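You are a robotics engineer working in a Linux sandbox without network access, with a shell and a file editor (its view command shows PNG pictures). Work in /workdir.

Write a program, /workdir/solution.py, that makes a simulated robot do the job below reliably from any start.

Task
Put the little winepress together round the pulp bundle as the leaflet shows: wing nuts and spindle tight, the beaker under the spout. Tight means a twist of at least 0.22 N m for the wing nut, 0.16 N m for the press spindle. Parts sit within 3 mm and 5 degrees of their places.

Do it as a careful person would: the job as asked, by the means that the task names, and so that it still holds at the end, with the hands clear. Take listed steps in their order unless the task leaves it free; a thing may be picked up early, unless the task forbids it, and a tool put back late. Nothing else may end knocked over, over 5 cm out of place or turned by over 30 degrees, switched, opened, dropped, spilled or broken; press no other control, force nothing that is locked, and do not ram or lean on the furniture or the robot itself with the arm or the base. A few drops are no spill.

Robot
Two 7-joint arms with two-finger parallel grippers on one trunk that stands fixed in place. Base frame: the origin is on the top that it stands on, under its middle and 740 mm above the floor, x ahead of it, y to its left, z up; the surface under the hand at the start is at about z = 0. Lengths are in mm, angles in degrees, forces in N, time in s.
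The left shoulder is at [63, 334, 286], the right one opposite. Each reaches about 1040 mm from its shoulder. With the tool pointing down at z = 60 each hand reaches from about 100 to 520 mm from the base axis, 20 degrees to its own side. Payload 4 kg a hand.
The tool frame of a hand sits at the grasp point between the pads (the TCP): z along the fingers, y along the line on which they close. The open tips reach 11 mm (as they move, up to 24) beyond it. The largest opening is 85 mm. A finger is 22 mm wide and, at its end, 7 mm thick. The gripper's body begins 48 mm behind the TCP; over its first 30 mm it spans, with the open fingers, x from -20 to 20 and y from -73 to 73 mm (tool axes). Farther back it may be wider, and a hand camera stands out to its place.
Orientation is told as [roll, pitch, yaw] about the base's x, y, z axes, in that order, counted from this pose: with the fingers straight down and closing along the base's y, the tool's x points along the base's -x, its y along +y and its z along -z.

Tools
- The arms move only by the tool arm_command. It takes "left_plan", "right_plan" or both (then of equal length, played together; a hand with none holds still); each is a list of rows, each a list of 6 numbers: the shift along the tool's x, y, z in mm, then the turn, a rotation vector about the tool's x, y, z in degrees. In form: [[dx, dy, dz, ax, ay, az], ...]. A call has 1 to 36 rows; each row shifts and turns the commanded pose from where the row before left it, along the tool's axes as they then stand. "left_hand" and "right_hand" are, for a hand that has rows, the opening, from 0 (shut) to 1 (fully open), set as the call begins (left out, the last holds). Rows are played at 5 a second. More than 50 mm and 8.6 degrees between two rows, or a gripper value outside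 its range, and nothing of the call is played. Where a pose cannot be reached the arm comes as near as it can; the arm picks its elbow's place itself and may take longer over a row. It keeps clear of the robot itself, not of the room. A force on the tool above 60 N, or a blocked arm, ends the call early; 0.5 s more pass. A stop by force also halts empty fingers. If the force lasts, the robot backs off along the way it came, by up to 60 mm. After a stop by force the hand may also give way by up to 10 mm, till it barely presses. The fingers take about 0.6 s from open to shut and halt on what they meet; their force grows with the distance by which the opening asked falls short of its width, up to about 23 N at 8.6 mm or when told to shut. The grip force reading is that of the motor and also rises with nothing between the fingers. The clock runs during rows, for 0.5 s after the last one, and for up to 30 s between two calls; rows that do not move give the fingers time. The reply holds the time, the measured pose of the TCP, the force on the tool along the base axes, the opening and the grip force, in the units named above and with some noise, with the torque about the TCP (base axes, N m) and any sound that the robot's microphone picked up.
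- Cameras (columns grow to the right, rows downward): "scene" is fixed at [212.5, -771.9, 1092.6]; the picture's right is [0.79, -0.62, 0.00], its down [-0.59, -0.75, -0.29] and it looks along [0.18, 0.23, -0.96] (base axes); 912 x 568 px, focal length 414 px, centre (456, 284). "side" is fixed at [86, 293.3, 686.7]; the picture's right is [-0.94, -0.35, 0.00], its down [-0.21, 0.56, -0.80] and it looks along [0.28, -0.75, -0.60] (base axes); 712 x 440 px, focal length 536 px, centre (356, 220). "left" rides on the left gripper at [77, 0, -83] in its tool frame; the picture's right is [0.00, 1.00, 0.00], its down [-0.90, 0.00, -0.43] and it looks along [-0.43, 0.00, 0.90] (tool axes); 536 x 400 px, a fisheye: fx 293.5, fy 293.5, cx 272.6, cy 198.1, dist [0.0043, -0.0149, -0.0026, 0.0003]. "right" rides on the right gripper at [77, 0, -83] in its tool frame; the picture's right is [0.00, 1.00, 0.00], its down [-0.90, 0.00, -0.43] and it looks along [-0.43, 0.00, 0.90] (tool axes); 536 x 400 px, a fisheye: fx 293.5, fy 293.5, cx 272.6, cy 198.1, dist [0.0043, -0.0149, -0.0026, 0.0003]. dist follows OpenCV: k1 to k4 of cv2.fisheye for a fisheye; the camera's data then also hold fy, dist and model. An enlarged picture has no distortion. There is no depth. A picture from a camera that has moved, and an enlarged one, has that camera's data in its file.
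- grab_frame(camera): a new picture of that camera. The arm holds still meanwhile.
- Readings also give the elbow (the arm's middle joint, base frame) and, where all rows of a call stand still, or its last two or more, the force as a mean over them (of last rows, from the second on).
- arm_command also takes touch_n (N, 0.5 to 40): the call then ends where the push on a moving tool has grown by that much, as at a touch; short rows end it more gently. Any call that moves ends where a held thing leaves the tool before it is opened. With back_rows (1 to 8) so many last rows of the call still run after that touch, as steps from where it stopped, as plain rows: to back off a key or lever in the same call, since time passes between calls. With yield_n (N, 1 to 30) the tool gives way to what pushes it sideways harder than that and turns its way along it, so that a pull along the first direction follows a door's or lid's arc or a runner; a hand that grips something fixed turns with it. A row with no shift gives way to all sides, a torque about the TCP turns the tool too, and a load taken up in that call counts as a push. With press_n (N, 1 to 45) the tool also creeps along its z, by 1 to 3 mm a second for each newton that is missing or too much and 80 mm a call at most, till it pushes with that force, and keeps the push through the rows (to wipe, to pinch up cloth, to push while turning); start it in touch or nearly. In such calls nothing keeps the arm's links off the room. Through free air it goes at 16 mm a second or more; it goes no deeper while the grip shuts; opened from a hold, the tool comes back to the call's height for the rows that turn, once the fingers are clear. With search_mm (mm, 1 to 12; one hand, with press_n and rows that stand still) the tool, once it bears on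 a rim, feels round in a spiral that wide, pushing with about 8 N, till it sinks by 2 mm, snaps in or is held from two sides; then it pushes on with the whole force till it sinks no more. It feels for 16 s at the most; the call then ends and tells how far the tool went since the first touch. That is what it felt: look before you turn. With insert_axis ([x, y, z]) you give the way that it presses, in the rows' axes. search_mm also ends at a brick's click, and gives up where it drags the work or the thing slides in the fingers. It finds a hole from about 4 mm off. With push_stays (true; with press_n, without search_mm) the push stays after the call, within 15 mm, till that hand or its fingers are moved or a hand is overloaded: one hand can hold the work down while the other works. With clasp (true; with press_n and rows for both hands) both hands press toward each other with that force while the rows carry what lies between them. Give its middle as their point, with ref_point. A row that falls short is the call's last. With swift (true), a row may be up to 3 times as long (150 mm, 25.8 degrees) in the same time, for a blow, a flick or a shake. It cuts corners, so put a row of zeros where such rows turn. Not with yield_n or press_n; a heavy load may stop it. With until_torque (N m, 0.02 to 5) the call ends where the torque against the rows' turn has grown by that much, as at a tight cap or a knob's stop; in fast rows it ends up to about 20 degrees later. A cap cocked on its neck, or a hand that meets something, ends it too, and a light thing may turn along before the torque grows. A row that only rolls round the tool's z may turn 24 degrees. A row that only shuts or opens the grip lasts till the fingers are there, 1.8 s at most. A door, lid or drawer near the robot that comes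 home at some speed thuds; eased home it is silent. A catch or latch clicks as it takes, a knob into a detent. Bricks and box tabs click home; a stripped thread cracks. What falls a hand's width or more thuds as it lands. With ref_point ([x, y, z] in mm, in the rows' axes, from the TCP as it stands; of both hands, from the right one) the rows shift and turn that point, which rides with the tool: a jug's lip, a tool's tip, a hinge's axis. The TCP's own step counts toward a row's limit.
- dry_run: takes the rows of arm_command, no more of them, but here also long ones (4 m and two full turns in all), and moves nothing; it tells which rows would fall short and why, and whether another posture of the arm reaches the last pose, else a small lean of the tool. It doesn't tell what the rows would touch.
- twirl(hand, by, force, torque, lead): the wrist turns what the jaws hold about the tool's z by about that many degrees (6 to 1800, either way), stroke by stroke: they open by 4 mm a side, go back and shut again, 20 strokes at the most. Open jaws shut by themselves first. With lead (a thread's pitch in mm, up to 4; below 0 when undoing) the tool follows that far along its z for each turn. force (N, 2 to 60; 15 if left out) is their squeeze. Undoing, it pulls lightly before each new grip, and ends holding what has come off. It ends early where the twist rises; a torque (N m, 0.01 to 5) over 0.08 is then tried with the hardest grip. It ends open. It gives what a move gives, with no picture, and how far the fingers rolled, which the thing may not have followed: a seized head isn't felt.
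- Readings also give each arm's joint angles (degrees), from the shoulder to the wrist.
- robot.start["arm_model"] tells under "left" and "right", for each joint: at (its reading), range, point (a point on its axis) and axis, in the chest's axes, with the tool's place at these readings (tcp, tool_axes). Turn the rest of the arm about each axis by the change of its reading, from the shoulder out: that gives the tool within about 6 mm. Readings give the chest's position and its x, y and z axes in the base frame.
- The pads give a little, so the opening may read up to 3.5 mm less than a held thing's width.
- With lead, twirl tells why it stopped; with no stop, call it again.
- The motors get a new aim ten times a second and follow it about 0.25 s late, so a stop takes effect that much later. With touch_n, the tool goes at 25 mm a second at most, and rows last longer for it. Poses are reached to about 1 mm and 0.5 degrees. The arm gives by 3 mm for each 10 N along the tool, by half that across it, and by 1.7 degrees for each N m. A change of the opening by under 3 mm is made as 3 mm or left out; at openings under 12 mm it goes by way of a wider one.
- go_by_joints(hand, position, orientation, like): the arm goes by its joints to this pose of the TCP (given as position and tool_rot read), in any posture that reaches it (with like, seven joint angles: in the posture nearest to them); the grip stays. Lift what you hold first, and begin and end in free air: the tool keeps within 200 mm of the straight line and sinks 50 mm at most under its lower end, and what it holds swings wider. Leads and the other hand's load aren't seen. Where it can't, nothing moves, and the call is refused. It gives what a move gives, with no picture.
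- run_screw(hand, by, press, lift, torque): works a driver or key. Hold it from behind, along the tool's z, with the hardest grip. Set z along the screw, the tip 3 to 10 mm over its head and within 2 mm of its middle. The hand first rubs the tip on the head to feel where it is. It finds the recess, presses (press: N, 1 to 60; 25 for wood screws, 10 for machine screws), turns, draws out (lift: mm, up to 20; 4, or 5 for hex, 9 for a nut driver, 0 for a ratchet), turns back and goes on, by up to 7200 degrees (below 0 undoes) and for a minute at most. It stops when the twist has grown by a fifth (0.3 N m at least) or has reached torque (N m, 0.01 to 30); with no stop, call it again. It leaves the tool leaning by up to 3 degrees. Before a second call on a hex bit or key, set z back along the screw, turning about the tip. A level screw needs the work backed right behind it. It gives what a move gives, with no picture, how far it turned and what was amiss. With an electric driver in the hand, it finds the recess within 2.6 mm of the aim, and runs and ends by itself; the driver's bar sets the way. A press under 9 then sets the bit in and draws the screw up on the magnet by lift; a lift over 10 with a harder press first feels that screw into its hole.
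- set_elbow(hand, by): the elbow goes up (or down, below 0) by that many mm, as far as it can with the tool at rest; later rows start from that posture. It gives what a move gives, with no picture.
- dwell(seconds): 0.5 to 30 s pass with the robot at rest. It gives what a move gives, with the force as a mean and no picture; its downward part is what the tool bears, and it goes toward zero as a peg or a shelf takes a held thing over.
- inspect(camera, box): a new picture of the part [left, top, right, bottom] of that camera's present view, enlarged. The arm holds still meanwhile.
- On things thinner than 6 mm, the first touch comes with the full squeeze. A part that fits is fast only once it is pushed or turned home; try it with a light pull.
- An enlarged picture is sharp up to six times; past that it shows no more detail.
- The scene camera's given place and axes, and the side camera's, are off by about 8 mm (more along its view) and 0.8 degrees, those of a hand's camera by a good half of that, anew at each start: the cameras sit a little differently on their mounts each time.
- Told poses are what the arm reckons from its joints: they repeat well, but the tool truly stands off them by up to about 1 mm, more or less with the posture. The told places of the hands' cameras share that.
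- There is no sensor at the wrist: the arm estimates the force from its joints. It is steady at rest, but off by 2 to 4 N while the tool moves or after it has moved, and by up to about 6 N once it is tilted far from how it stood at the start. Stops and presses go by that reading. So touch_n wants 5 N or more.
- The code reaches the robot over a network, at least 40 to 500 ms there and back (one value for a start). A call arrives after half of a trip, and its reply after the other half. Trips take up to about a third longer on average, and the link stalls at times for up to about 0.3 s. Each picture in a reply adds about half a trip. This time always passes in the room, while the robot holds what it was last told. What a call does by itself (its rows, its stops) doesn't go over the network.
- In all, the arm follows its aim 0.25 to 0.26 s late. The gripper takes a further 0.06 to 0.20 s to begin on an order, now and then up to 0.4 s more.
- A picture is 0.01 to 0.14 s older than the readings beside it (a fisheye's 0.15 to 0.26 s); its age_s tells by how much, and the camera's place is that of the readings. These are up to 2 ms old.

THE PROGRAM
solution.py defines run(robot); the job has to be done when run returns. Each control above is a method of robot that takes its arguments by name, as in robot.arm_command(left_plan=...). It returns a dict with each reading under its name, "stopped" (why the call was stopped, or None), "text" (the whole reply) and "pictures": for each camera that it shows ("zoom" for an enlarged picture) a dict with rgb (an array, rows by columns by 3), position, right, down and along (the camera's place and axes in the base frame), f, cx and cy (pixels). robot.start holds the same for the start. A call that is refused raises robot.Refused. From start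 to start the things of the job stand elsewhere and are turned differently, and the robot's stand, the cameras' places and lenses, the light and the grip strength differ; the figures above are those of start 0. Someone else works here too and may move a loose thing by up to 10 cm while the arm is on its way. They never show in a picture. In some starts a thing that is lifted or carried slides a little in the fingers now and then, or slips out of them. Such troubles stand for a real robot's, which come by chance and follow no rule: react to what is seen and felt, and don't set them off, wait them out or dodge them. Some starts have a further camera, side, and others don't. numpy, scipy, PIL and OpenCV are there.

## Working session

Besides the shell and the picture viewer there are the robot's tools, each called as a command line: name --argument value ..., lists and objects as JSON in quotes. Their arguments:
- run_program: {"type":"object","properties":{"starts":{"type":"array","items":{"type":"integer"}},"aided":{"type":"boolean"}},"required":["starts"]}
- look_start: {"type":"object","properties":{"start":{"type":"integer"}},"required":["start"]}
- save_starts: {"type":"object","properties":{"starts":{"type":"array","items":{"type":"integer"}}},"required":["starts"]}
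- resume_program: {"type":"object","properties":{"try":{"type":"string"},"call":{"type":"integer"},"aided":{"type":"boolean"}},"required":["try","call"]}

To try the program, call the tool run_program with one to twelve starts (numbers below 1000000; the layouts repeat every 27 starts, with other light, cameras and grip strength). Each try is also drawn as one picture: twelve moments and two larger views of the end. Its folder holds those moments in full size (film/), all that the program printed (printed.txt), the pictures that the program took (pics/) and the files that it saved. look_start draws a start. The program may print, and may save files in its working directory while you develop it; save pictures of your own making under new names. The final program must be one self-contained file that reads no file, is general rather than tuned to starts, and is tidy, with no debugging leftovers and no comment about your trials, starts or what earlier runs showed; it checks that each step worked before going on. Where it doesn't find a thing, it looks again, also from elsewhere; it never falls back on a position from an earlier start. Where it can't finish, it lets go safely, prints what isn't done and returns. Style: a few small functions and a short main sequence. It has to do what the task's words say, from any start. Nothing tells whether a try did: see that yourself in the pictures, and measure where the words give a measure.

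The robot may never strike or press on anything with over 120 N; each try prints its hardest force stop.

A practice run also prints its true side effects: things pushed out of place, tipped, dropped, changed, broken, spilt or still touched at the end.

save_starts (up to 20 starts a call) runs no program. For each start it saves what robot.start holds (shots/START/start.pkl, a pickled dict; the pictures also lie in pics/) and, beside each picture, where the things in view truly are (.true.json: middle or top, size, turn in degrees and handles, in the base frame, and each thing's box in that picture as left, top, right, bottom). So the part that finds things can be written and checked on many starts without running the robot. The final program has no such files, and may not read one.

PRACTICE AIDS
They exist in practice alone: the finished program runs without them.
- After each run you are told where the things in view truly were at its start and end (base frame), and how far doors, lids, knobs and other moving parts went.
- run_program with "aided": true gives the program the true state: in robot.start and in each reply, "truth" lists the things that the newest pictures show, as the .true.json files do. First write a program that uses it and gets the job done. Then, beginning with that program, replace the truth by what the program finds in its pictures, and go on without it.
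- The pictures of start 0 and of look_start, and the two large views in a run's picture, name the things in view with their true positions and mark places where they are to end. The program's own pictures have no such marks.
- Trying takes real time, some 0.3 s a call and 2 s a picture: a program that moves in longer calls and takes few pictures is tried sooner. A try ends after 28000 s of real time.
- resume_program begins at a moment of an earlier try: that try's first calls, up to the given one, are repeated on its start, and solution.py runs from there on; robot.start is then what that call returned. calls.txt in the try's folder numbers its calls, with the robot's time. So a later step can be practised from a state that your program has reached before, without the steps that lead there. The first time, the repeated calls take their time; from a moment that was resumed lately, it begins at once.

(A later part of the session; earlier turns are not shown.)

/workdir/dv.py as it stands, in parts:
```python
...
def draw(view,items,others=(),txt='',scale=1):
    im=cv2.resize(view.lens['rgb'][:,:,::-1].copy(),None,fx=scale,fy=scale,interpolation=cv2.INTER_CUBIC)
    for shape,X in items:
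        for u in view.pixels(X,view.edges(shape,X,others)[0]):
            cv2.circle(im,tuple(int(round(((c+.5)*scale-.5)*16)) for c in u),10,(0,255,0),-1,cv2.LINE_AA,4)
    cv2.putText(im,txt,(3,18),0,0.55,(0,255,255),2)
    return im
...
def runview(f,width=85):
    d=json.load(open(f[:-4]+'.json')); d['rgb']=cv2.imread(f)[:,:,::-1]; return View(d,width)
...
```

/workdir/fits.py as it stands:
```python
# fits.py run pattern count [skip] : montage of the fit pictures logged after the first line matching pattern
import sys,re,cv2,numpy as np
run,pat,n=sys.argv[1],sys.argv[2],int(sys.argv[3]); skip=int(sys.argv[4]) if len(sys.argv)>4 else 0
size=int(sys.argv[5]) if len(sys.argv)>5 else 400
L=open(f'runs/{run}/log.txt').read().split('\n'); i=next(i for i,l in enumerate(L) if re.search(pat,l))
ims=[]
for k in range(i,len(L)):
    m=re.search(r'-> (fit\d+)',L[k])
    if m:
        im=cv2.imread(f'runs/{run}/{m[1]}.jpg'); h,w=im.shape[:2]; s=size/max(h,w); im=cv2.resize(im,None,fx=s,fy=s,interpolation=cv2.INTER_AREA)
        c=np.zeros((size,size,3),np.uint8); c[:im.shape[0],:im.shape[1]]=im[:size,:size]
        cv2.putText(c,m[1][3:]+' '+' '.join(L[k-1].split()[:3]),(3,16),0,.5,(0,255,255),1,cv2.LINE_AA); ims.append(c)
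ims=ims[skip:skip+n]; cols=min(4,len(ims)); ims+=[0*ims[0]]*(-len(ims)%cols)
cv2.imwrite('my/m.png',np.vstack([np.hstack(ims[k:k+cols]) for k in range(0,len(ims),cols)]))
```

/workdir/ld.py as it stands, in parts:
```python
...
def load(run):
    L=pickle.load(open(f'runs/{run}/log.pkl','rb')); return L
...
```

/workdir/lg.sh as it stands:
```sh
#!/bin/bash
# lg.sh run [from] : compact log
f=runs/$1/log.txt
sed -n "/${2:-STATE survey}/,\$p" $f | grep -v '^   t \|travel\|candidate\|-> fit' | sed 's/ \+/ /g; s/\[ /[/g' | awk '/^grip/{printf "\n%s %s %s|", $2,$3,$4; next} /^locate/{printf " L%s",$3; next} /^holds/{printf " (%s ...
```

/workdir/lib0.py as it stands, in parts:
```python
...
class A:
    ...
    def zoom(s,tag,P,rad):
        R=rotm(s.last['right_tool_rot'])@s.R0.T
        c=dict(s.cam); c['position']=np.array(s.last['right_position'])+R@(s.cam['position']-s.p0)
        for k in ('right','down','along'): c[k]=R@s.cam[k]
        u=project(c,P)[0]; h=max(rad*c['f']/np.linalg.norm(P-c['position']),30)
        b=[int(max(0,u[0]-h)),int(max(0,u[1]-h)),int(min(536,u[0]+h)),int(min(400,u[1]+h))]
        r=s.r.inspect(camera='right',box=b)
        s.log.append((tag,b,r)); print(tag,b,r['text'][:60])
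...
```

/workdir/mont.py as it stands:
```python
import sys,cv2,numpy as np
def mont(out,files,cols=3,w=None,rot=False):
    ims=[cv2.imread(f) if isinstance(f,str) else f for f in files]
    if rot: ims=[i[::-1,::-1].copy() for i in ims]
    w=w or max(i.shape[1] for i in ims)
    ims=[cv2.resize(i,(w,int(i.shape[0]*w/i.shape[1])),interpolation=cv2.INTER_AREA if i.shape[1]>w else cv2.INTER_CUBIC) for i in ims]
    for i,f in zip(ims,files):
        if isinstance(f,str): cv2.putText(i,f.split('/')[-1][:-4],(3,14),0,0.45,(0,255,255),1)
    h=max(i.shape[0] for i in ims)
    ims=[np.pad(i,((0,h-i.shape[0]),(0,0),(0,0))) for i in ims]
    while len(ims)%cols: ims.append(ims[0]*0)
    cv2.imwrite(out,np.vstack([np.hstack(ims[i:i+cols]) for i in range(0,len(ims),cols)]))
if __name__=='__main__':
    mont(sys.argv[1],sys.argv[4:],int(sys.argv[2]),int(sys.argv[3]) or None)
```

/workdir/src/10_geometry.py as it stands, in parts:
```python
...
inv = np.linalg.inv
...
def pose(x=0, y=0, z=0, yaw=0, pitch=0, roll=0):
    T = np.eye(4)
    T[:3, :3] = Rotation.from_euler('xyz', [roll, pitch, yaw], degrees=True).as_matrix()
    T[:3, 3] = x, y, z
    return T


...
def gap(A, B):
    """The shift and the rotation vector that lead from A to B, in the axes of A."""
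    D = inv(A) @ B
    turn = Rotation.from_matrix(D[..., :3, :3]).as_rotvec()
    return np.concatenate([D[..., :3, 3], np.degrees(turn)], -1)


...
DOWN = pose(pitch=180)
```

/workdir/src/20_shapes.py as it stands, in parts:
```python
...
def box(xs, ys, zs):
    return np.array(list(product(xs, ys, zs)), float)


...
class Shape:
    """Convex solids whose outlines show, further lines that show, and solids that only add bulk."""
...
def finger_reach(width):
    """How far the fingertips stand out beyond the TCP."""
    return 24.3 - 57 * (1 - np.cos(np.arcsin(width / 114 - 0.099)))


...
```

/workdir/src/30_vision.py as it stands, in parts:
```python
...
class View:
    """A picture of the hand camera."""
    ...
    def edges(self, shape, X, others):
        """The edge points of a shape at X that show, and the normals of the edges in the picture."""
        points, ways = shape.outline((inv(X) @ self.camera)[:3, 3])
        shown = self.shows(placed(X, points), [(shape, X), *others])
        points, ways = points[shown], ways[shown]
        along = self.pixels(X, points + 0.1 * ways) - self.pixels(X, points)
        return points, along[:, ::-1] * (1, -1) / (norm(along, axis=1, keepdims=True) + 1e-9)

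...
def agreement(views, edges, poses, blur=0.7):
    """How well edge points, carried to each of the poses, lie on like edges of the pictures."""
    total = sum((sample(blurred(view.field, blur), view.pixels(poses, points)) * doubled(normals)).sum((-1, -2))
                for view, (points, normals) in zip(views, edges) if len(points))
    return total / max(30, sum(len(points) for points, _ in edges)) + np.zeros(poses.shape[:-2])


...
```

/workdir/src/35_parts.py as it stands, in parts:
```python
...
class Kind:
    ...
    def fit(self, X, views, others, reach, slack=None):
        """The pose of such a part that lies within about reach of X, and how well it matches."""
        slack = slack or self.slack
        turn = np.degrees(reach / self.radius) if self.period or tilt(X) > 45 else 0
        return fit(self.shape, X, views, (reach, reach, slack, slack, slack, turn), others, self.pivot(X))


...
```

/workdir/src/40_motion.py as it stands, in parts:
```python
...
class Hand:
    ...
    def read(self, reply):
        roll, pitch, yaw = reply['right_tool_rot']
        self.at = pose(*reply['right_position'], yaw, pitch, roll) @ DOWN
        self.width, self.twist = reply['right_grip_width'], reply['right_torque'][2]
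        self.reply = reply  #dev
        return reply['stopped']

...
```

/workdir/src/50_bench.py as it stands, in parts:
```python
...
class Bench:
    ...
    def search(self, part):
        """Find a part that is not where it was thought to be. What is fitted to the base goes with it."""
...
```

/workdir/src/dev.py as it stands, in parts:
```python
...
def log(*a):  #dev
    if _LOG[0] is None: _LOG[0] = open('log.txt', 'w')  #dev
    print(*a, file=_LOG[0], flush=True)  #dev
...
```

View /workdir/my/m.png

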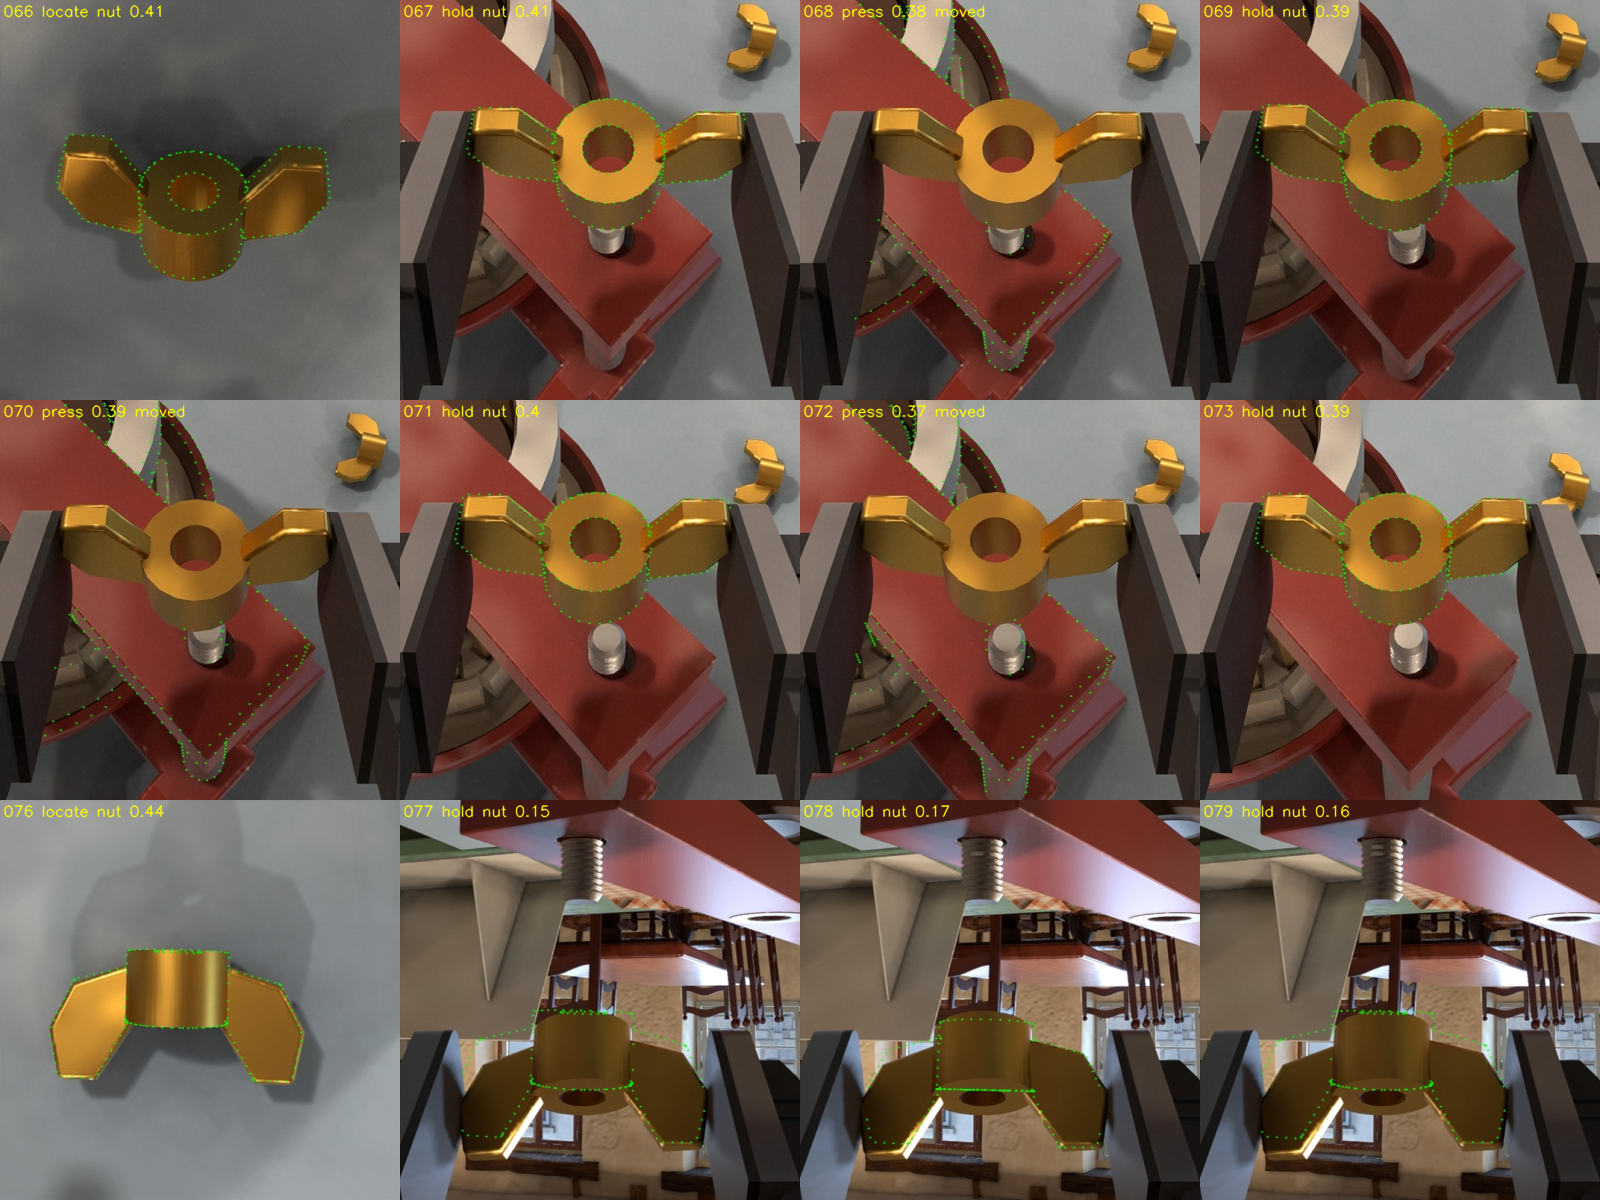

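```bash
cd /workdir && python3 fits.py 024_start40 "STATE stave4" 4 0 480; sed -n '/STATE stave4/,$p' runs/024_start40/log.txt | cut -c1-190 | sed 's/ \+/ /g' | grep -v "fit\|holds" | head -24; ./lg.sh 024_start40 "STATE stave4" | tr '<' '\n' | cut -c1-250
```

```text
STATE stave4 t 281.4
grip stave direct 0.72 [ 155.5 -142.4 105.8 -0.1 -15. -93. ] 9
 travel [ 155.5 -142.4 160.8 -0.1 -15. -93. ] cost 14 14 top 213.0
 t 287.2 14 {'right_hand': 1.0} [ 155.1 -142. 161.5 0. -15.1 -93.3] err [ 0.2 -0.5 -0.8 -0.1 -0.1 0.3] F [3.7, 2.2, 0.8] Tz -0.28 w 84.6 J [13, 34, -80, 127, 34, 68, -28] 
locate stave 0.5 [ 151.5 -142.6 5.2 0.2 0. 86.7] moved [ 1.5 3.8 -0.3 0.1 0.1 -0.2]
grip stave direct 0.57 [ 152. -140.6 105.5 -0.2 -15. -93.2] 9
 t 289.6 3 {'right_hand': 0.3411764705882353} [ 152.1 -141.1 159.8 -0.2 -15. -93. ] err [-0. -0.3 -0. -0.1 -0.1 0.1] F [2.2, 1.0, 0.0] Tz -0.13 w 29.6 J [14, 34, -79, 127, 34, 68,
 t 292.9 6 {'touch_n': 10} [ 152.6 -141.2 104.9 -0.3 -15. -93. ] err [-0.1 0.2 -0.2 0. -0.1 0.1] F [1.7, 2.0, 1.1] Tz -0.15 w 29.6 J [22, 40, -70, 131, 43, 59, -35] 
 t 294.7 1 {'right_hand': 0.0} [ 152.4 -141. 104.8 -0.2 -15. -93. ] err [ 0.1 -0. -0.1 -0.1 -0.1 0.1] F [1.8, 1.9, 1.1] Tz -0.17 w 9.4 J [22, 40, -70, 131, 43, 59, -35] 
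 t 297.9 10 [ 152.1 -141.4 211.4 -0.2 -15. -93. ] err [-0.4 -0.4 -0.6 -0.1 -0.1 0.1] F [2.5, 0.7, -0.2] Tz -0.26 w 9.0 J [6, 30, -88, 121, 28, 76, -22] 
 travel [ 483.2 -433.9 262.6 -0. -15. 50.9] cost 37 37 top 350.0
 t 306.9 36 [ 482.7 -433.4 262.5 -0.2 -14.9 51. ] err [-0.1 0.8 0.2 0.2 0.1 -0.1] F [1.5, -0.4, 0.7] Tz -0.02 w 9.0 J [-61, 25, -53, 96, 7, 61, -120] 
 t 308.2 1 [ 482.7 -433.7 262.8 -0.3 -14.9 51. ] err [ 0.1 0.6 -0.2 0.3 0.1 -0.1] F [1.5, -0.6, 1.3] Tz -0.04 w 9.0 J [-61, 25, -53, 96, 7, 61, -120] 
hold stave 0.41 moved [-0.7 0.2 1. -0.3 -1.1 -0.4]
press 0.33 moved [-0.1 0.3 0. 0. -0. -0.4]
 t 310.5 1 [ 483.1 -434.7 263.8 0.3 -14.1 49.8] err [ 0.1 -0.1 -0.5 -0.1 -0. 0.2] F [0.6, -0.1, 0.8] Tz -0.03 w 9.0 J [-60, 25, -52, 95, 8, 62, -122] 
 t 315.9 11 {'touch_n': 8} [ 483.3 -434.4 164.6 0.1 -13.9 50. ] err [ -2.8 -0. -10.9 0. 0.2 0. ] F [0.9, -0.4, 1.9] Tz -0.01 w 9.0 J [-55, 32, -46, 106, 13, 46, -124] stopp
put stave short by [-1.9 -0.1 -5.8 -0.2 0. 0.1] 6.1
 t 318.1 6 [ 482.7 -434.6 264.4 0.2 -13.9 49.9] err [ 0.2 0.3 -1.1 -0. 0.2 0.1] F [0.8, -0.9, -1.4] Tz -0.09 w 9.0 J [-59, 24, -50, 95, 7, 62, -121] 
hold stave 0.4 moved [-1.7 -0. -2. -0.1 -0.4 -0.5]
press 0.34 moved [ 0.1 0.1 0. 0. -0. 0. ]
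 t 320.5 1 [ 482.8 -435.2 260.3 -0.2 -13.6 49.5] err [ 0.2 0.2 -0.2 0.1 0.1 0.2] F [0.8, -0.6, 1.9] Tz -0.11 w 9.0 J [-58, 24, -50, 96, 7, 61, -121] 
 t 326.0 12 {'touch_n': 8} [ 483.9 -434.9 164.4 -0.2 -13.9 49.5] err [ -4.2 -0.5 -13.7 0.1 -0.2 0.2] F [0.3, 0.5, 2.6] Tz -0.01 w 9.0 J [-55, 32, -46, 106, 14, 45, -125] stoppe
put stave short by [-3.4 -0.8 -7.6 0.1 -0.3 0. ] 8.2
 
STATE stave4 t 281.4>
stave direct 0.72| L0.5
stave direct 0.57| (0.41 0.41) H0.41 [-0.7 0.2 1. -0.3 -1.1 -0.4] P0.33 put 6.1 (0.4 0.4) H0.4 [-1.7 -0. -2. -0.1 -0.4 -0.5] P0.34 put 8.2 (0.42 0.42) H0.42 [-0.1 -0. -1.4 0. 0.2 0.2] P0.35 put 9.8 
TROUBLE the stave does not go into its place> (0.38 0.36) H0.38 [0.8 0. 1. 0.3 -0.2 -0. ] P0.34 put 8.4 (0.38 0.39) H0.38 [-0.7 -0.1 -0.8 -0.4 -0.3 -0.1] P0.34 put 9.4 (0.41 0.42) H0.41 [-0. 0.1 0. 0.5 -0.1 -0.1] P0.35 put 9.4 
TROUBLE the stave does not go into its place> (0.43 0.42) H0.43 [-1.5 -0.2 -3. -0.6 0.2 0.2] P0.33 put 13.0 (0.39 0.38) H0.39 [1.6 0.1 1.9 0.3 0.3 0.3] P0.34 put 10.2 (0.41 0.39) H0.41 [-0.8 -0. -2.4 -0.3 0.2 -0.1] P0.34 put 12.8 
TROUBLE the stave does not go into its place> (0.41 0.41) H0.41 [0.5 0.1 -0.6 0. -0.2 -0. ] P0.34 put 13.4 (0.4 0.4) H0.4 [-0.4 -0. -1.1 0. -0.2 -0.1] P0.34 put 14.4 (0.39 0.39) H0.39 [0. 0. -0.1 0. 0.2 -0. ] P0.34 put 18.5 
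TROUBLE the stave does not go into its place> (0.41 0.39) H0.41 [0.8 -0. 0.3 -0.2 0.7 0.4] P0.34 put 17.5 (0.41 0.41) H0.41 [0.9 0.1 0.9 -0.6 1.4 0.1] P0.34 put 16.2 (0.41 0.39) H0.41 [-0.7 -0.1 -2. -0.1 1.4 0. ] P0.34 put 17.9 
TROUBLE the stave does not go into its place> (0.42 0.42) H0.42 [1.1 0.1 -0.3 0. 2. 0.2] P0.33 put 36.9 (0.42 0.41) H0.42 [0.6 0. 0.5 -0.5 0.7 0.2] P0.34 put 36.3 (0.37 0.37) H0.37 [-0.4 0. 0. -0.5 0.2 -0.1] P0.35 put 36.2 
TROUBLE the stave does not go into its place> (0.39 0.41) H0.39 [0.6 0. 0.6 0. 0.1 0.2] P0.35 put 35.4 (0.4 0.39) H0.4 [0.4 0. 1.4 -0.1 -0. 0. ] P0.35 put 33.9 (0.41 0.42) H0.41 [0.4 0.1 0.5 -0.1 0.2 0. ] P0.35 put 33.3 
TROUBLE the stave does not go into its place> (0.39 0.42) H0.39 [0.4 -0. 0.4 0.1 1.2 0.2] P0.35 put 32.6 (0.4 0.4) H0.4 [0.1 -0. -0.3 0.2 0.2 0.1] P0.34 put 32.9 (0.37 0.38) H0.37 [0.3 0.1 0.9 -0. -0.7 -0.2] P0.34 put 31.8 
TROUBLE the stave does not go into its place> 
GAVE UP the stave does not go into its place> (0.48 0.47) H0.48 [0.5 0.1 0.9 2.2 -2.1 -0.4] put 27.0 (0.48 0.5) H0.48 [0.7 0.1 1.7 0.2 -1.2 -0.2] put 25.1 (0.45 0.48) H0.45 [-0.1 -0.1 1.3 0.2 -1.7 -0. ] put 9.6
```

View /workdir/my/m.png

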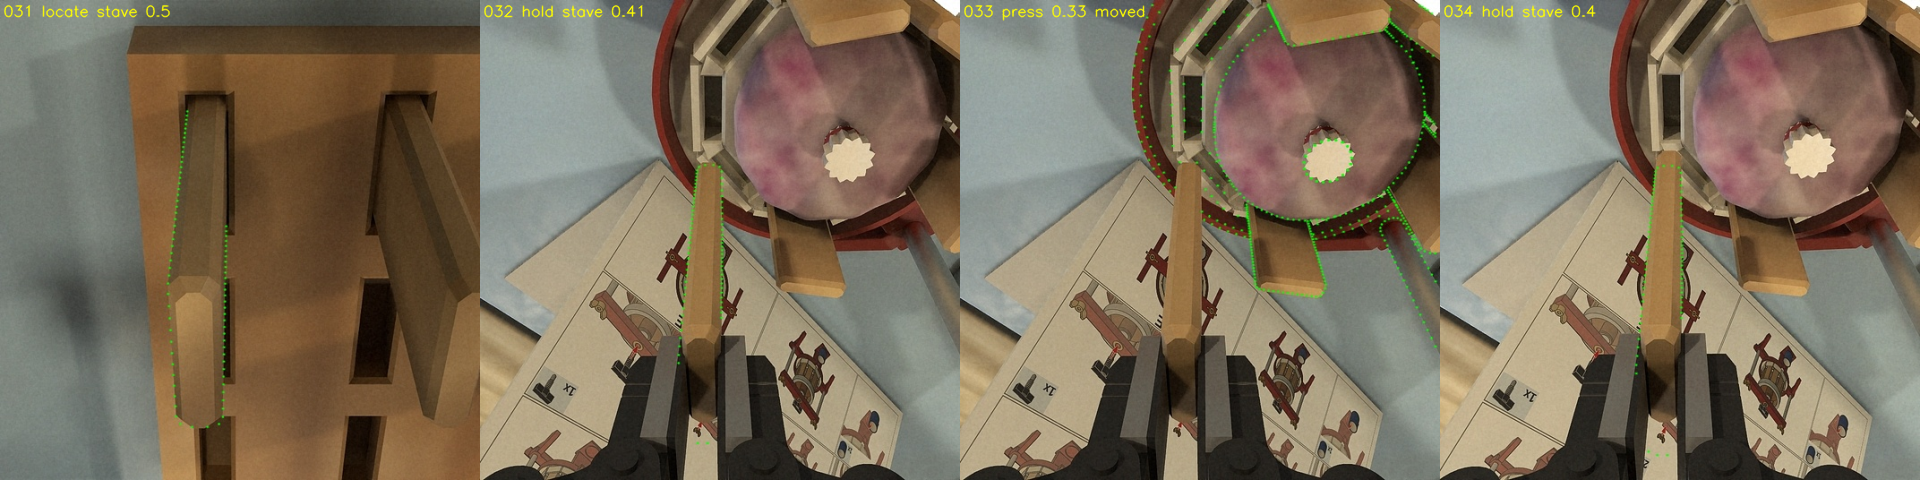

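```bash
cd /workdir; for s in 39 40 46 41; do stat -c '%y %n' runs/024_start$s/film.png runs/024_start$s/log.txt runs/024_start$s/fit001.jpg runs/024_start$s/calls.txt| cut -c12-19,36-; done; nproc; grep -c . runs/024_start41/calls.txt; sed -n 20,45p runs/024_start41/calls.txt | cut -c1-150; grep -h "sound\|thud\|click\|heard" runs/024_start*/log.txt | sed 's/.*J \[[^]]*\]//' | sort | uniq -c | sort -rn | head
```

```text
00:00:00 runs/024_start39/film.png
18:31:24 runs/024_start39/log.txt
18:14:20 runs/024_start39/fit001.jpg
00:00:00 runs/024_start39/calls.txt
00:00:00 runs/024_start40/film.png
18:23:30 runs/024_start40/log.txt
18:14:23 runs/024_start40/fit001.jpg
00:00:00 runs/024_start40/calls.txt
00:00:00 runs/024_start46/film.png
18:22:10 runs/024_start46/log.txt
18:14:11 runs/024_start46/fit001.jpg
00:00:00 runs/024_start46/calls.txt
00:00:00 runs/024_start41/film.png
18:21:55 runs/024_start41/log.txt
18:14:08 runs/024_start41/fit001.jpg
00:00:00 runs/024_start41/calls.txt
2
312
20 22.2 s grab_frame
21 29.8 s dry_run
22 32.6 s arm_command
23 32.7 s inspect
24 33.1 s dry_run
25 35.8 s arm_command
26 35.9 s inspect
27 36.2 s dry_run
28 38.9 s arm_command
29 39.0 s inspect
30 39.4 s dry_run
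31 42.0 s arm_command
32 42.2 s inspect
33 42.5 s dry_run
34 45.1 s arm_command
35 45.3 s inspect
36 63.4 s dry_run
37 67.0 s arm_command
38 67.1 s inspect
39 68.7 s arm_command
40 71.5 s arm_command
41 72.8 s arm_command
42 75.0 s arm_command
43 75.3 s dry_run
44 77.7 s arm_command
45 77.9 s inspect
```

```bash
cd /workdir && python3 - <<'E'
import cv2,glob,numpy as np
L=open('runs/024_start40/calls.txt').read().split('\n')
fs=sorted(glob.glob('runs/024_start40/pics/*zoom.png'))
print(len(fs)); 
import re
print([f[-12:-9] for f in fs])
ims=[cv2.imread(f) for f in (fs[21],fs[24],fs[25])]
print([i.shape for i in ims])
cv2.imwrite('my/m.png',np.hstack([cv2.resize(i,(640,640)) for i in ims]))
E
```

```text
51
['029', '033', '037', '041', '044', '048', '058', '065', '069', '078', '086', '090', '098', '106', '110', '118', '125', '128', '137', '144', '147', '155', '162', '165', '174', '179', '184', '190', '195', '199', '206', '210', '215', '221', '226', '230', '237', '241', '245', '252', '256', '260', '267', '271', '275', '282', '286', '290', '298', '302', '306']
[(536, 536, 3), (536, 536, 3), (536, 536, 3)]
```

View /workdir/my/m.png

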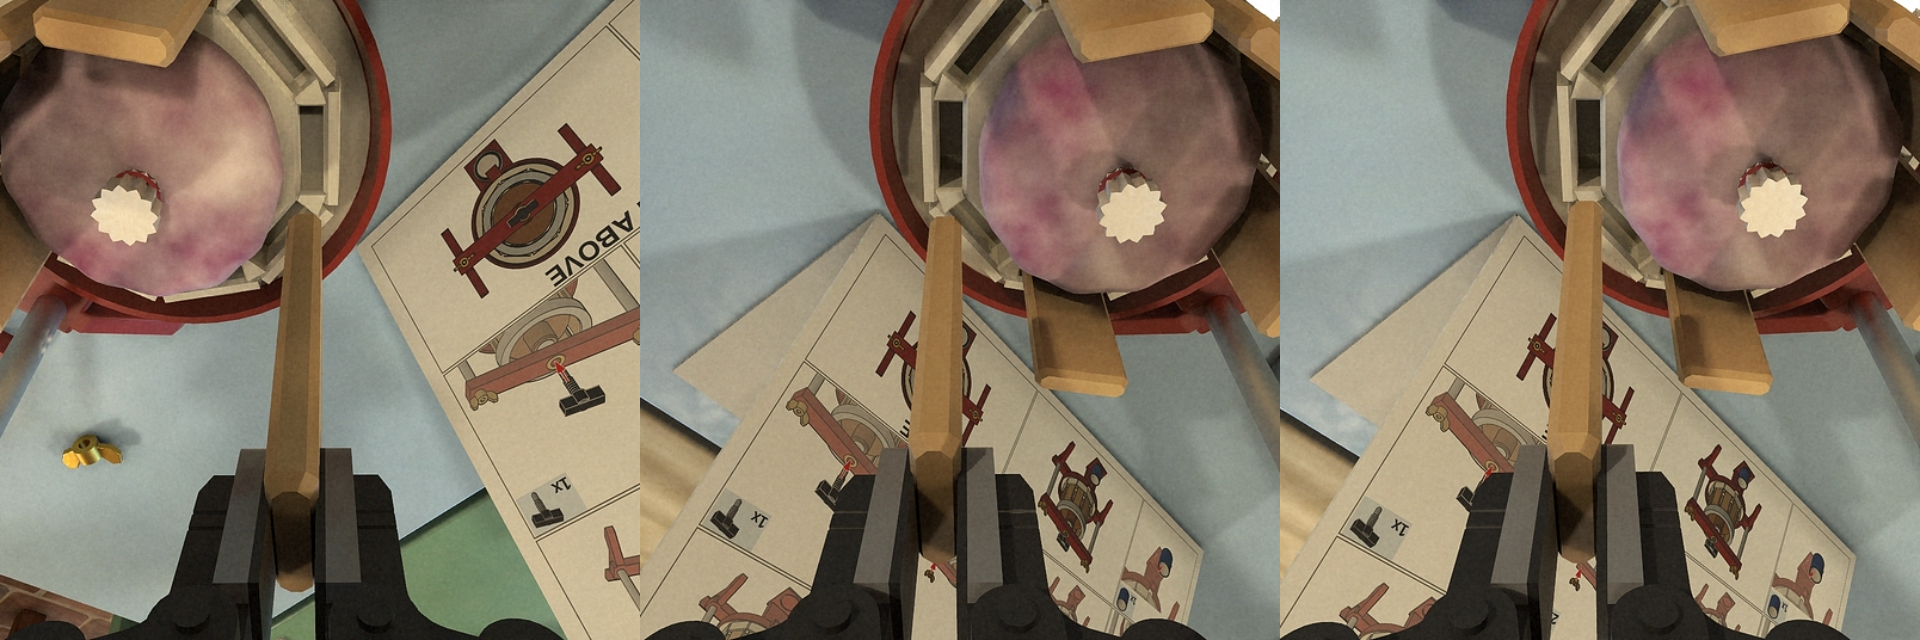

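```bash
cd /workdir && cat > th.py <<'E'
# in-hand views from logs: (run, kind, view, prior hold, logged move)
exec(open('dv.py').read())
import re
def zooms(run):
    """pair each zoom picture with the log lines that follow it"""
    fs=sorted(glob.glob(f'runs/{run}/pics/*.png'))
    return [f for f in fs]
def setup(run):
    st=pickle.load(open(f'runs/{run}/state_survey.pkl','rb')); View.error,View.mount=st[1],st[2]; return st
def matchpic(run,fitname,cache={}):
    if run not in cache: cache[run]={f:cv2.resize(cv2.imread(f),(48,48),interpolation=cv2.INTER_AREA).astype(float) for f in zooms(run)}
    a=cv2.resize(cv2.imread(f'runs/{run}/{fitname}.jpg'),(48,48),interpolation=cv2.INTER_AREA).astype(float)
    return min(cache[run],key=lambda f:np.median(abs(cache[run][f]-a))+0.1*abs(cache[run][f]-a).mean())
def nums(s): return [float(x) for x in re.findall(r'-?\d+\.?\d*',s)]
def P(v): return pose(*v[:3],v[5],v[4],v[3])
def holds(run):
    L=open(f'runs/{run}/log.txt').read().split('\n'); X=None; hold=None; out=[]
    for i,l in enumerate(L):
        if l.startswith('locate'): X=P(nums(l.split('[')[1].split(']')[0]))
        if l.startswith('   t '):
            w=float(re.search(r' w (\S+)',l)[1])
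            if "'right_hand': 0.0}" in l and X is not None: hold=inv(P(nums(re.search(r'} \[([^]]*)\]',l)[1]))@DOWN)@X; first=True
        if l.startswith('hold ') and first:
            first=False
            put=next((m for m in L[i:] if m.startswith('put') or 'TROUBLE' in m),'')
            out.append((l.split()[1],matchpic(run,L[i+1].split()[-1]),w,hold,l,put.split()[-1]))
    return out
if __name__=='__main__':
    ims=[]
    for run in ('024_start39','024_start40','024_start41','024_start46'):
        setup(run); res=[]
        for name,f,w,hold,l,put in holds(run):
            if name!='stave': continue
            v=runview(f,w); t=finger_reach(w)
            F=Shape([],[[(11,s*w/2,t-37.5),(11,s*w/2,t),(11,s*(w/2+7),t),(11,s*(w/2+7),t-37.5),(11,s*w/2,t-37.5)] for s in (1,-1)],[box((0,1),(0,1),(-200,-201))],1)
            v.riders=[]
            X,q=fit(F,v.tool,[v],(2,2,2,.1,.1,.1)); res.append([*gap(v.tool,X)[:3],q])
        print(run,np.round(res,2).tolist()); 
        im=draw(v,[(F,X)],scale=2); ims.append(im[640:,330:750])
    cv2.imwrite('my/m.png',np.hstack(ims))
E
python3 th.py
```

```text
024_start39 [[0.09, 0.71, -4.49, 0.29], [0.11, 0.8, -0.47, 0.32], [0.38, -1.12, -0.72, 0.28], [0.08, -1.11, -0.39, 0.34], [0.09, 0.78, -0.48, 0.31], [0.18, 0.8, -4.63, 0.34], [0.08, 0.81, -0.41, 0.32], [0.25, -1.13, -0.59, 0.33], [0.1, 0.8, -0.46, 0.31], [0.2, -1.14, -0.57, 0.33]]
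024_start40 [[-5.99, -0.59, 5.77, 0.37], [-5.97, -0.6, 2.02, 0.3], [0.27, -1.08, -0.13, 0.28], [0.21, 0.91, -3.74, 0.32], [-6.11, -0.58, 2.05, 0.3], [0.35, 0.93, -0.25, 0.34]]
024_start41 [[1.48, 1.07, -1.61, 0.37], [-5.04, -0.38, 3.75, 0.39], [-5.06, -0.36, 3.7, 0.41], [-5.03, -0.35, 3.79, 0.4], [-5.04, -0.38, 3.74, 0.4], [-4.99, -0.36, 3.67, 0.39], [-4.97, -0.36, 3.72, 0.41], [-5.1, -0.37, 4.08, 0.45], [-5.03, -0.36, 3.77, 0.45], [-5.07, -0.37, 3.77, 0.43]]
024_start46 [[-5.12, 1.15, 5.51, 0.35], [1.24, 0.13, -1.0, 0.3], [-5.07, 1.18, 1.36, 0.3], [1.26, 2.23, -0.99, 0.31], [-4.92, 1.18, 4.21, 0.34], [1.16, 2.24, -0.92, 0.29], [1.16, 0.15, -0.92, 0.3], [-5.14, 1.21, 4.72, 0.38], [1.15, 0.17, -0.89, 0.3]]
```

View /workdir/my/m.png

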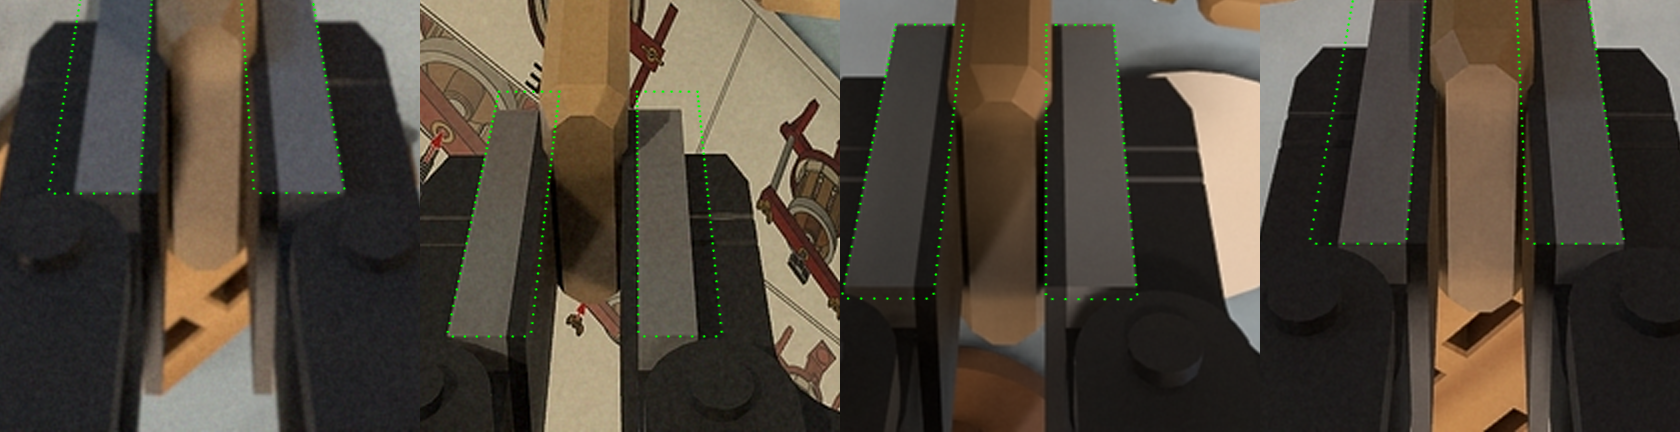

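```bash
cd /workdir && cat > th2.py <<'E'
exec(open('th.py').read().split("if __name__")[0])
def fing(w,a,b,t0,t1):
    t=finger_reach(w)
    return Shape([],[[(11,s*(w/2+a),t+t1),(11,s*(w/2+a),t+t0),(11,s*(w/2+b),t+t0),(11,s*(w/2+b),t+t1),(11,s*(w/2+a),t+t1)] for s in (1,-1)],[box((0,1),(0,1),(-200,-201))],1)
for run in ('024_start39','024_start40','024_start41','024_start46'):
    setup(run); H=[h for h in holds(run) if h[0]=='stave'][:6]
    vs=[runview(h[1],h[2]) for h in H]; w=np.mean([h[2] for h in H])
    for v in vs: v.riders=[]
    def sc(p,blur):
        S=fing(w,*p[:4]); return np.mean([agreement([v],[v.edges(S,v.tool@pose(0,p[4]),())],v.tool@pose(0,p[4]),blur) for v in vs])
    p=np.array([1.2,6.4,-0.5,-38,0.])
    p[4]=max(np.arange(-2,2,.2),key=lambda y:sc([*p[:4],y],1))
    for i in (2,3): p[i]=max(p[i]+np.arange(-3,3,.2),key=lambda z:sc(np.where(np.arange(5)==i,z,p),1))
    for st in (.3,.1,.05):
        for i in range(5): p[i]=max(p[i]+st*np.arange(-2,3),key=lambda z:sc(np.where(np.arange(5)==i,z,p),0.8))
    print(run,round(w,2),round(finger_reach(w),2),p.round(2).tolist(),round(sc(p,.7),2))
E
python3 th2.py
```

```text
024_start39 8.8 24.29 [0.95, 6.1, -4.3, -37.8, -0.15] 0.6
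024_start40 9.0 24.29 [1.05, 6.05, -3.45, -37.3, -0.1] 0.56
024_start41 8.6 24.28 [1.2, 6.2, -3.9, -37.65, -0.05] 0.63
024_start46 8.8 24.29 [1.15, 6.2, -3.45, -37.15, 1.2] 0.6
```

```bash
cd /workdir && cat > th3.py <<'E'
exec(open('th.py').read().split("if __name__")[0])
def stave(rep,sp):
    solid = np.vstack([box((-17, 17), (-3, 3), (2.5, 91.5)), box((-15.5, 15.5), (-4.5, 4.5), (2.5, 91.5)), box((-14.5, 14.5), (-2.5, 2.5), (0, 94))])
    ends=[box((x,),(-2.5,2.5),(z,)) for s in (-1,1) for x,z in ((17*s,2.5),(17*s,91.5),(14.5*s,0),(14.5*s,94))]
    return Shape([solid],ends*rep,spacing=sp)
data=[]
for run in ('024_start39','024_start40','024_start41','024_start46'):
    st=setup(run); H=[h for h in holds(run) if h[0]=='stave']
    for h in (H if run[-2:]=='40' else H[:4]):
        v=runview(h[1],h[2]); v.told=v.told@st[1]; data.append((run,v,h))
View.error=np.eye(4)
for rep in (0,4):
    S=stave(rep,2.5); print('rep',rep); ims=[]
    for run,v,(name,f,w,hold,l,put) in data:
        pivot=v.tool@pose(z=15); o=[]
        for spread in ((2.5,.7,2.5,1,3,1),(5,.7,6,1,7,1)):
            X,q=fit(S,v.tool@hold,[v],spread,(),pivot); d=gap(pivot,X@inv(v.tool@hold)@pivot); e=(X-v.tool@hold)[:3,3]
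            o.append('%.2f %s dz %.1f'%(q,d[[0,2,4]],e[2]))
        print(run[-2:],*o,'put',put,sep=' | '); ims.append(draw(v,[(S,X)],scale=1)[130:,180:360])
cv2.imwrite('my/m.png',np.hstack(ims[2:11]))
E
python3 th3.py
```

```text
rep 0
39 | 0.54 [0.5 0.3 0.1] dz -0.5 | 0.55 [-0.6 -1.   1. ] dz 1.2 | put | 0.0
39 | 0.56 [-1.3  0.6  0.3] dz -0.1 | 0.56 [-1.5  0.8  0.5] dz -0.2 | put | 0.1
39 | 0.51 [-0.8 -0.5  0.7] dz 0.8 | 0.51 [-0.8 -0.5  0.8] dz 0.8 | put | 0.8
39 | 0.55 [-0.7  1.  -0.8] dz -1.0 | 0.55 [-0.8  1.1 -0.8] dz -1.1 | put | 1.1
40 | 0.49 [ 1.4 -0.1 -0.4] dz -0.6 | 0.51 [ 3.1  1.9 -2. ] dz -3.2 | put | 0.5
40 | 0.51 [ 0.5 -0.8 -0.5] dz 0.5 | 0.51 [ 1.1 -1.4 -1. ] dz 0.8 | put | 0.6
40 | 0.53 [ 0.8 -0.9 -0.1] dz 0.7 | 0.53 [ 1.4 -1.3 -0.5] dz 0.9 | put | 0.7
40 | 0.56 [-0.3 -0.6 -0.5] dz 0.7 | 0.56 [-0.1 -0.8 -0.7] dz 0.8 | put | 0.9
40 | 0.54 [ 0.3 -0.7 -0.1] dz 0.6 | 0.53 [ 1.  -1.2 -0.6] dz 0.9 | put | 0.1
40 | 0.41 [-0.6  0.9 -1.3] dz -0.7 | 0.43 [ 2.2  6.1 -4. ] dz -6.5 | put | 6.1
41 | 0.51 [ 0.3 -0.  -0.6] dz 0.0 | 0.51 [ 0.4 -0.1 -0.6] dz 0.1 | put | -0.4
41 | 0.50 [ 0.  -0.3 -0.6] dz 0.3 | 0.50 [ 0.  -0.4 -0.6] dz 0.4 | put | -0.1
41 | 0.50 [ 0.6 -1.1 -0.3] dz 1.0 | 0.50 [ 0.6 -1.2 -0.3] dz 1.1 | put | 0.9
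41 | 0.53 [ 0.7 -0.7 -0.3] dz 0.7 | 0.52 [ 0.5 -2.9  0.1] dz 2.9 | put | -0.3
46 | 0.56 [ 0.   0.4 -0.6] dz -0.4 | 0.55 [ 0.2  0.5 -0.7] dz -0.6 | put | -1.1
46 | 0.52 [ 0.4  2.  -1.7] dz -2.0 | 0.52 [-1.1 -0.3 -0.3] dz 0.7 | put | -1.1
46 | 0.57 [-0.3  1.6 -0.8] dz -1.4 | 0.55 [ 0.1  2.6 -1.3] dz -2.5 | put | 0.1
46 | 0.54 [-1.3  0.3 -0.2] dz 0.0 | 0.53 [-0.3  2.8 -1.5] dz -2.7 | put | -0.2
rep 4
39 | 0.48 [-1.3  2.1  2.2] dz -1.0 | 0.48 [-1.7  2.7  2.5] dz -1.2 | put | 0.0
39 | 0.47 [-0.7  0.3 -1.9] dz -0.0 | 0.47 [ 0.5 -1.2 -1. ] dz 0.9 | put | 0.1
39 | 0.43 [-1.2 -0.2  1.3] dz 0.8 | 0.44 [-1.7 -2.1  1.9] dz 2.8 | put | 0.8
39 | 0.49 [-0.3  0.5 -1. ] dz -0.5 | 0.49 [-0.3  0.5 -1. ] dz -0.5 | put | 1.1
40 | 0.48 [ 1.5  3.2 -0.4] dz -3.5 | 0.48 [ 1.4  3.3 -0.4] dz -3.6 | put | 0.5
40 | 0.48 [ 1.6 -1.9 -1.2] dz 1.0 | 0.48 [ 1.6 -1.9 -1.3] dz 1.0 | put | 0.6
40 | 0.44 [ 0.4 -0.1 -2.1] dz 0.0 | 0.45 [ 2.2 -2.1 -1. ] dz 1.4 | put | 0.7
40 | 0.49 [ 1.  -1.7 -1.3] dz 1.4 | 0.48 [-2.2  0.9  1. ] dz -0.2 | put | 0.9
40 | 0.48 [-2.2  4.8  1.1] dz -4.0 | 0.48 [-2.3  4.8  1.1] dz -4.0 | put | 0.1
40 | 0.34 [-0.9  0.2  0. ] dz 0.0 | 0.40 [ 0.2 10.9 -3.1] dz -10.6 | put | 6.1
41 | 0.43 [ 0.9 -1.7 -1.7] dz 1.8 | 0.44 [ 1.  -1.9 -1.7] dz 1.9 | put | -0.4
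41 | 0.44 [-0.2 -0.1 -0.4] dz 0.1 | 0.44 [-0.2 -0.1 -0.4] dz 0.1 | put | -0.1
41 | 0.45 [ 1.4  1.8 -1.6] dz -1.9 | 0.45 [ 1.2  2.  -1.5] dz -2.1 | put | 0.9
41 | 0.43 [ 1.4 -1.4 -1.7] dz 1.5 | 0.39 [-3.9  2.9  2.4] dz -2.8 | put | -0.3
46 | 0.49 [ 0.3 -0.8 -0.5] dz 0.5 | 0.50 [-0.4  0.7  0.1] dz -0.3 | put | -1.1
46 | 0.45 [ 2.  1. -3.] dz -1.7 | 0.44 [-2.2  0.6  1. ] dz 0.5 | put | -1.1
46 | 0.49 [ 0.3 -1.2 -1.1] dz 1.0 | 0.50 [ 0.3 -1.3 -1.1] dz 1.1 | put | 0.1
46 | 0.48 [-1.2  1.3 -0.3] dz -1.0 | 0.48 [-1.2  1.3 -0.3] dz -1.0 | put | -0.2
```

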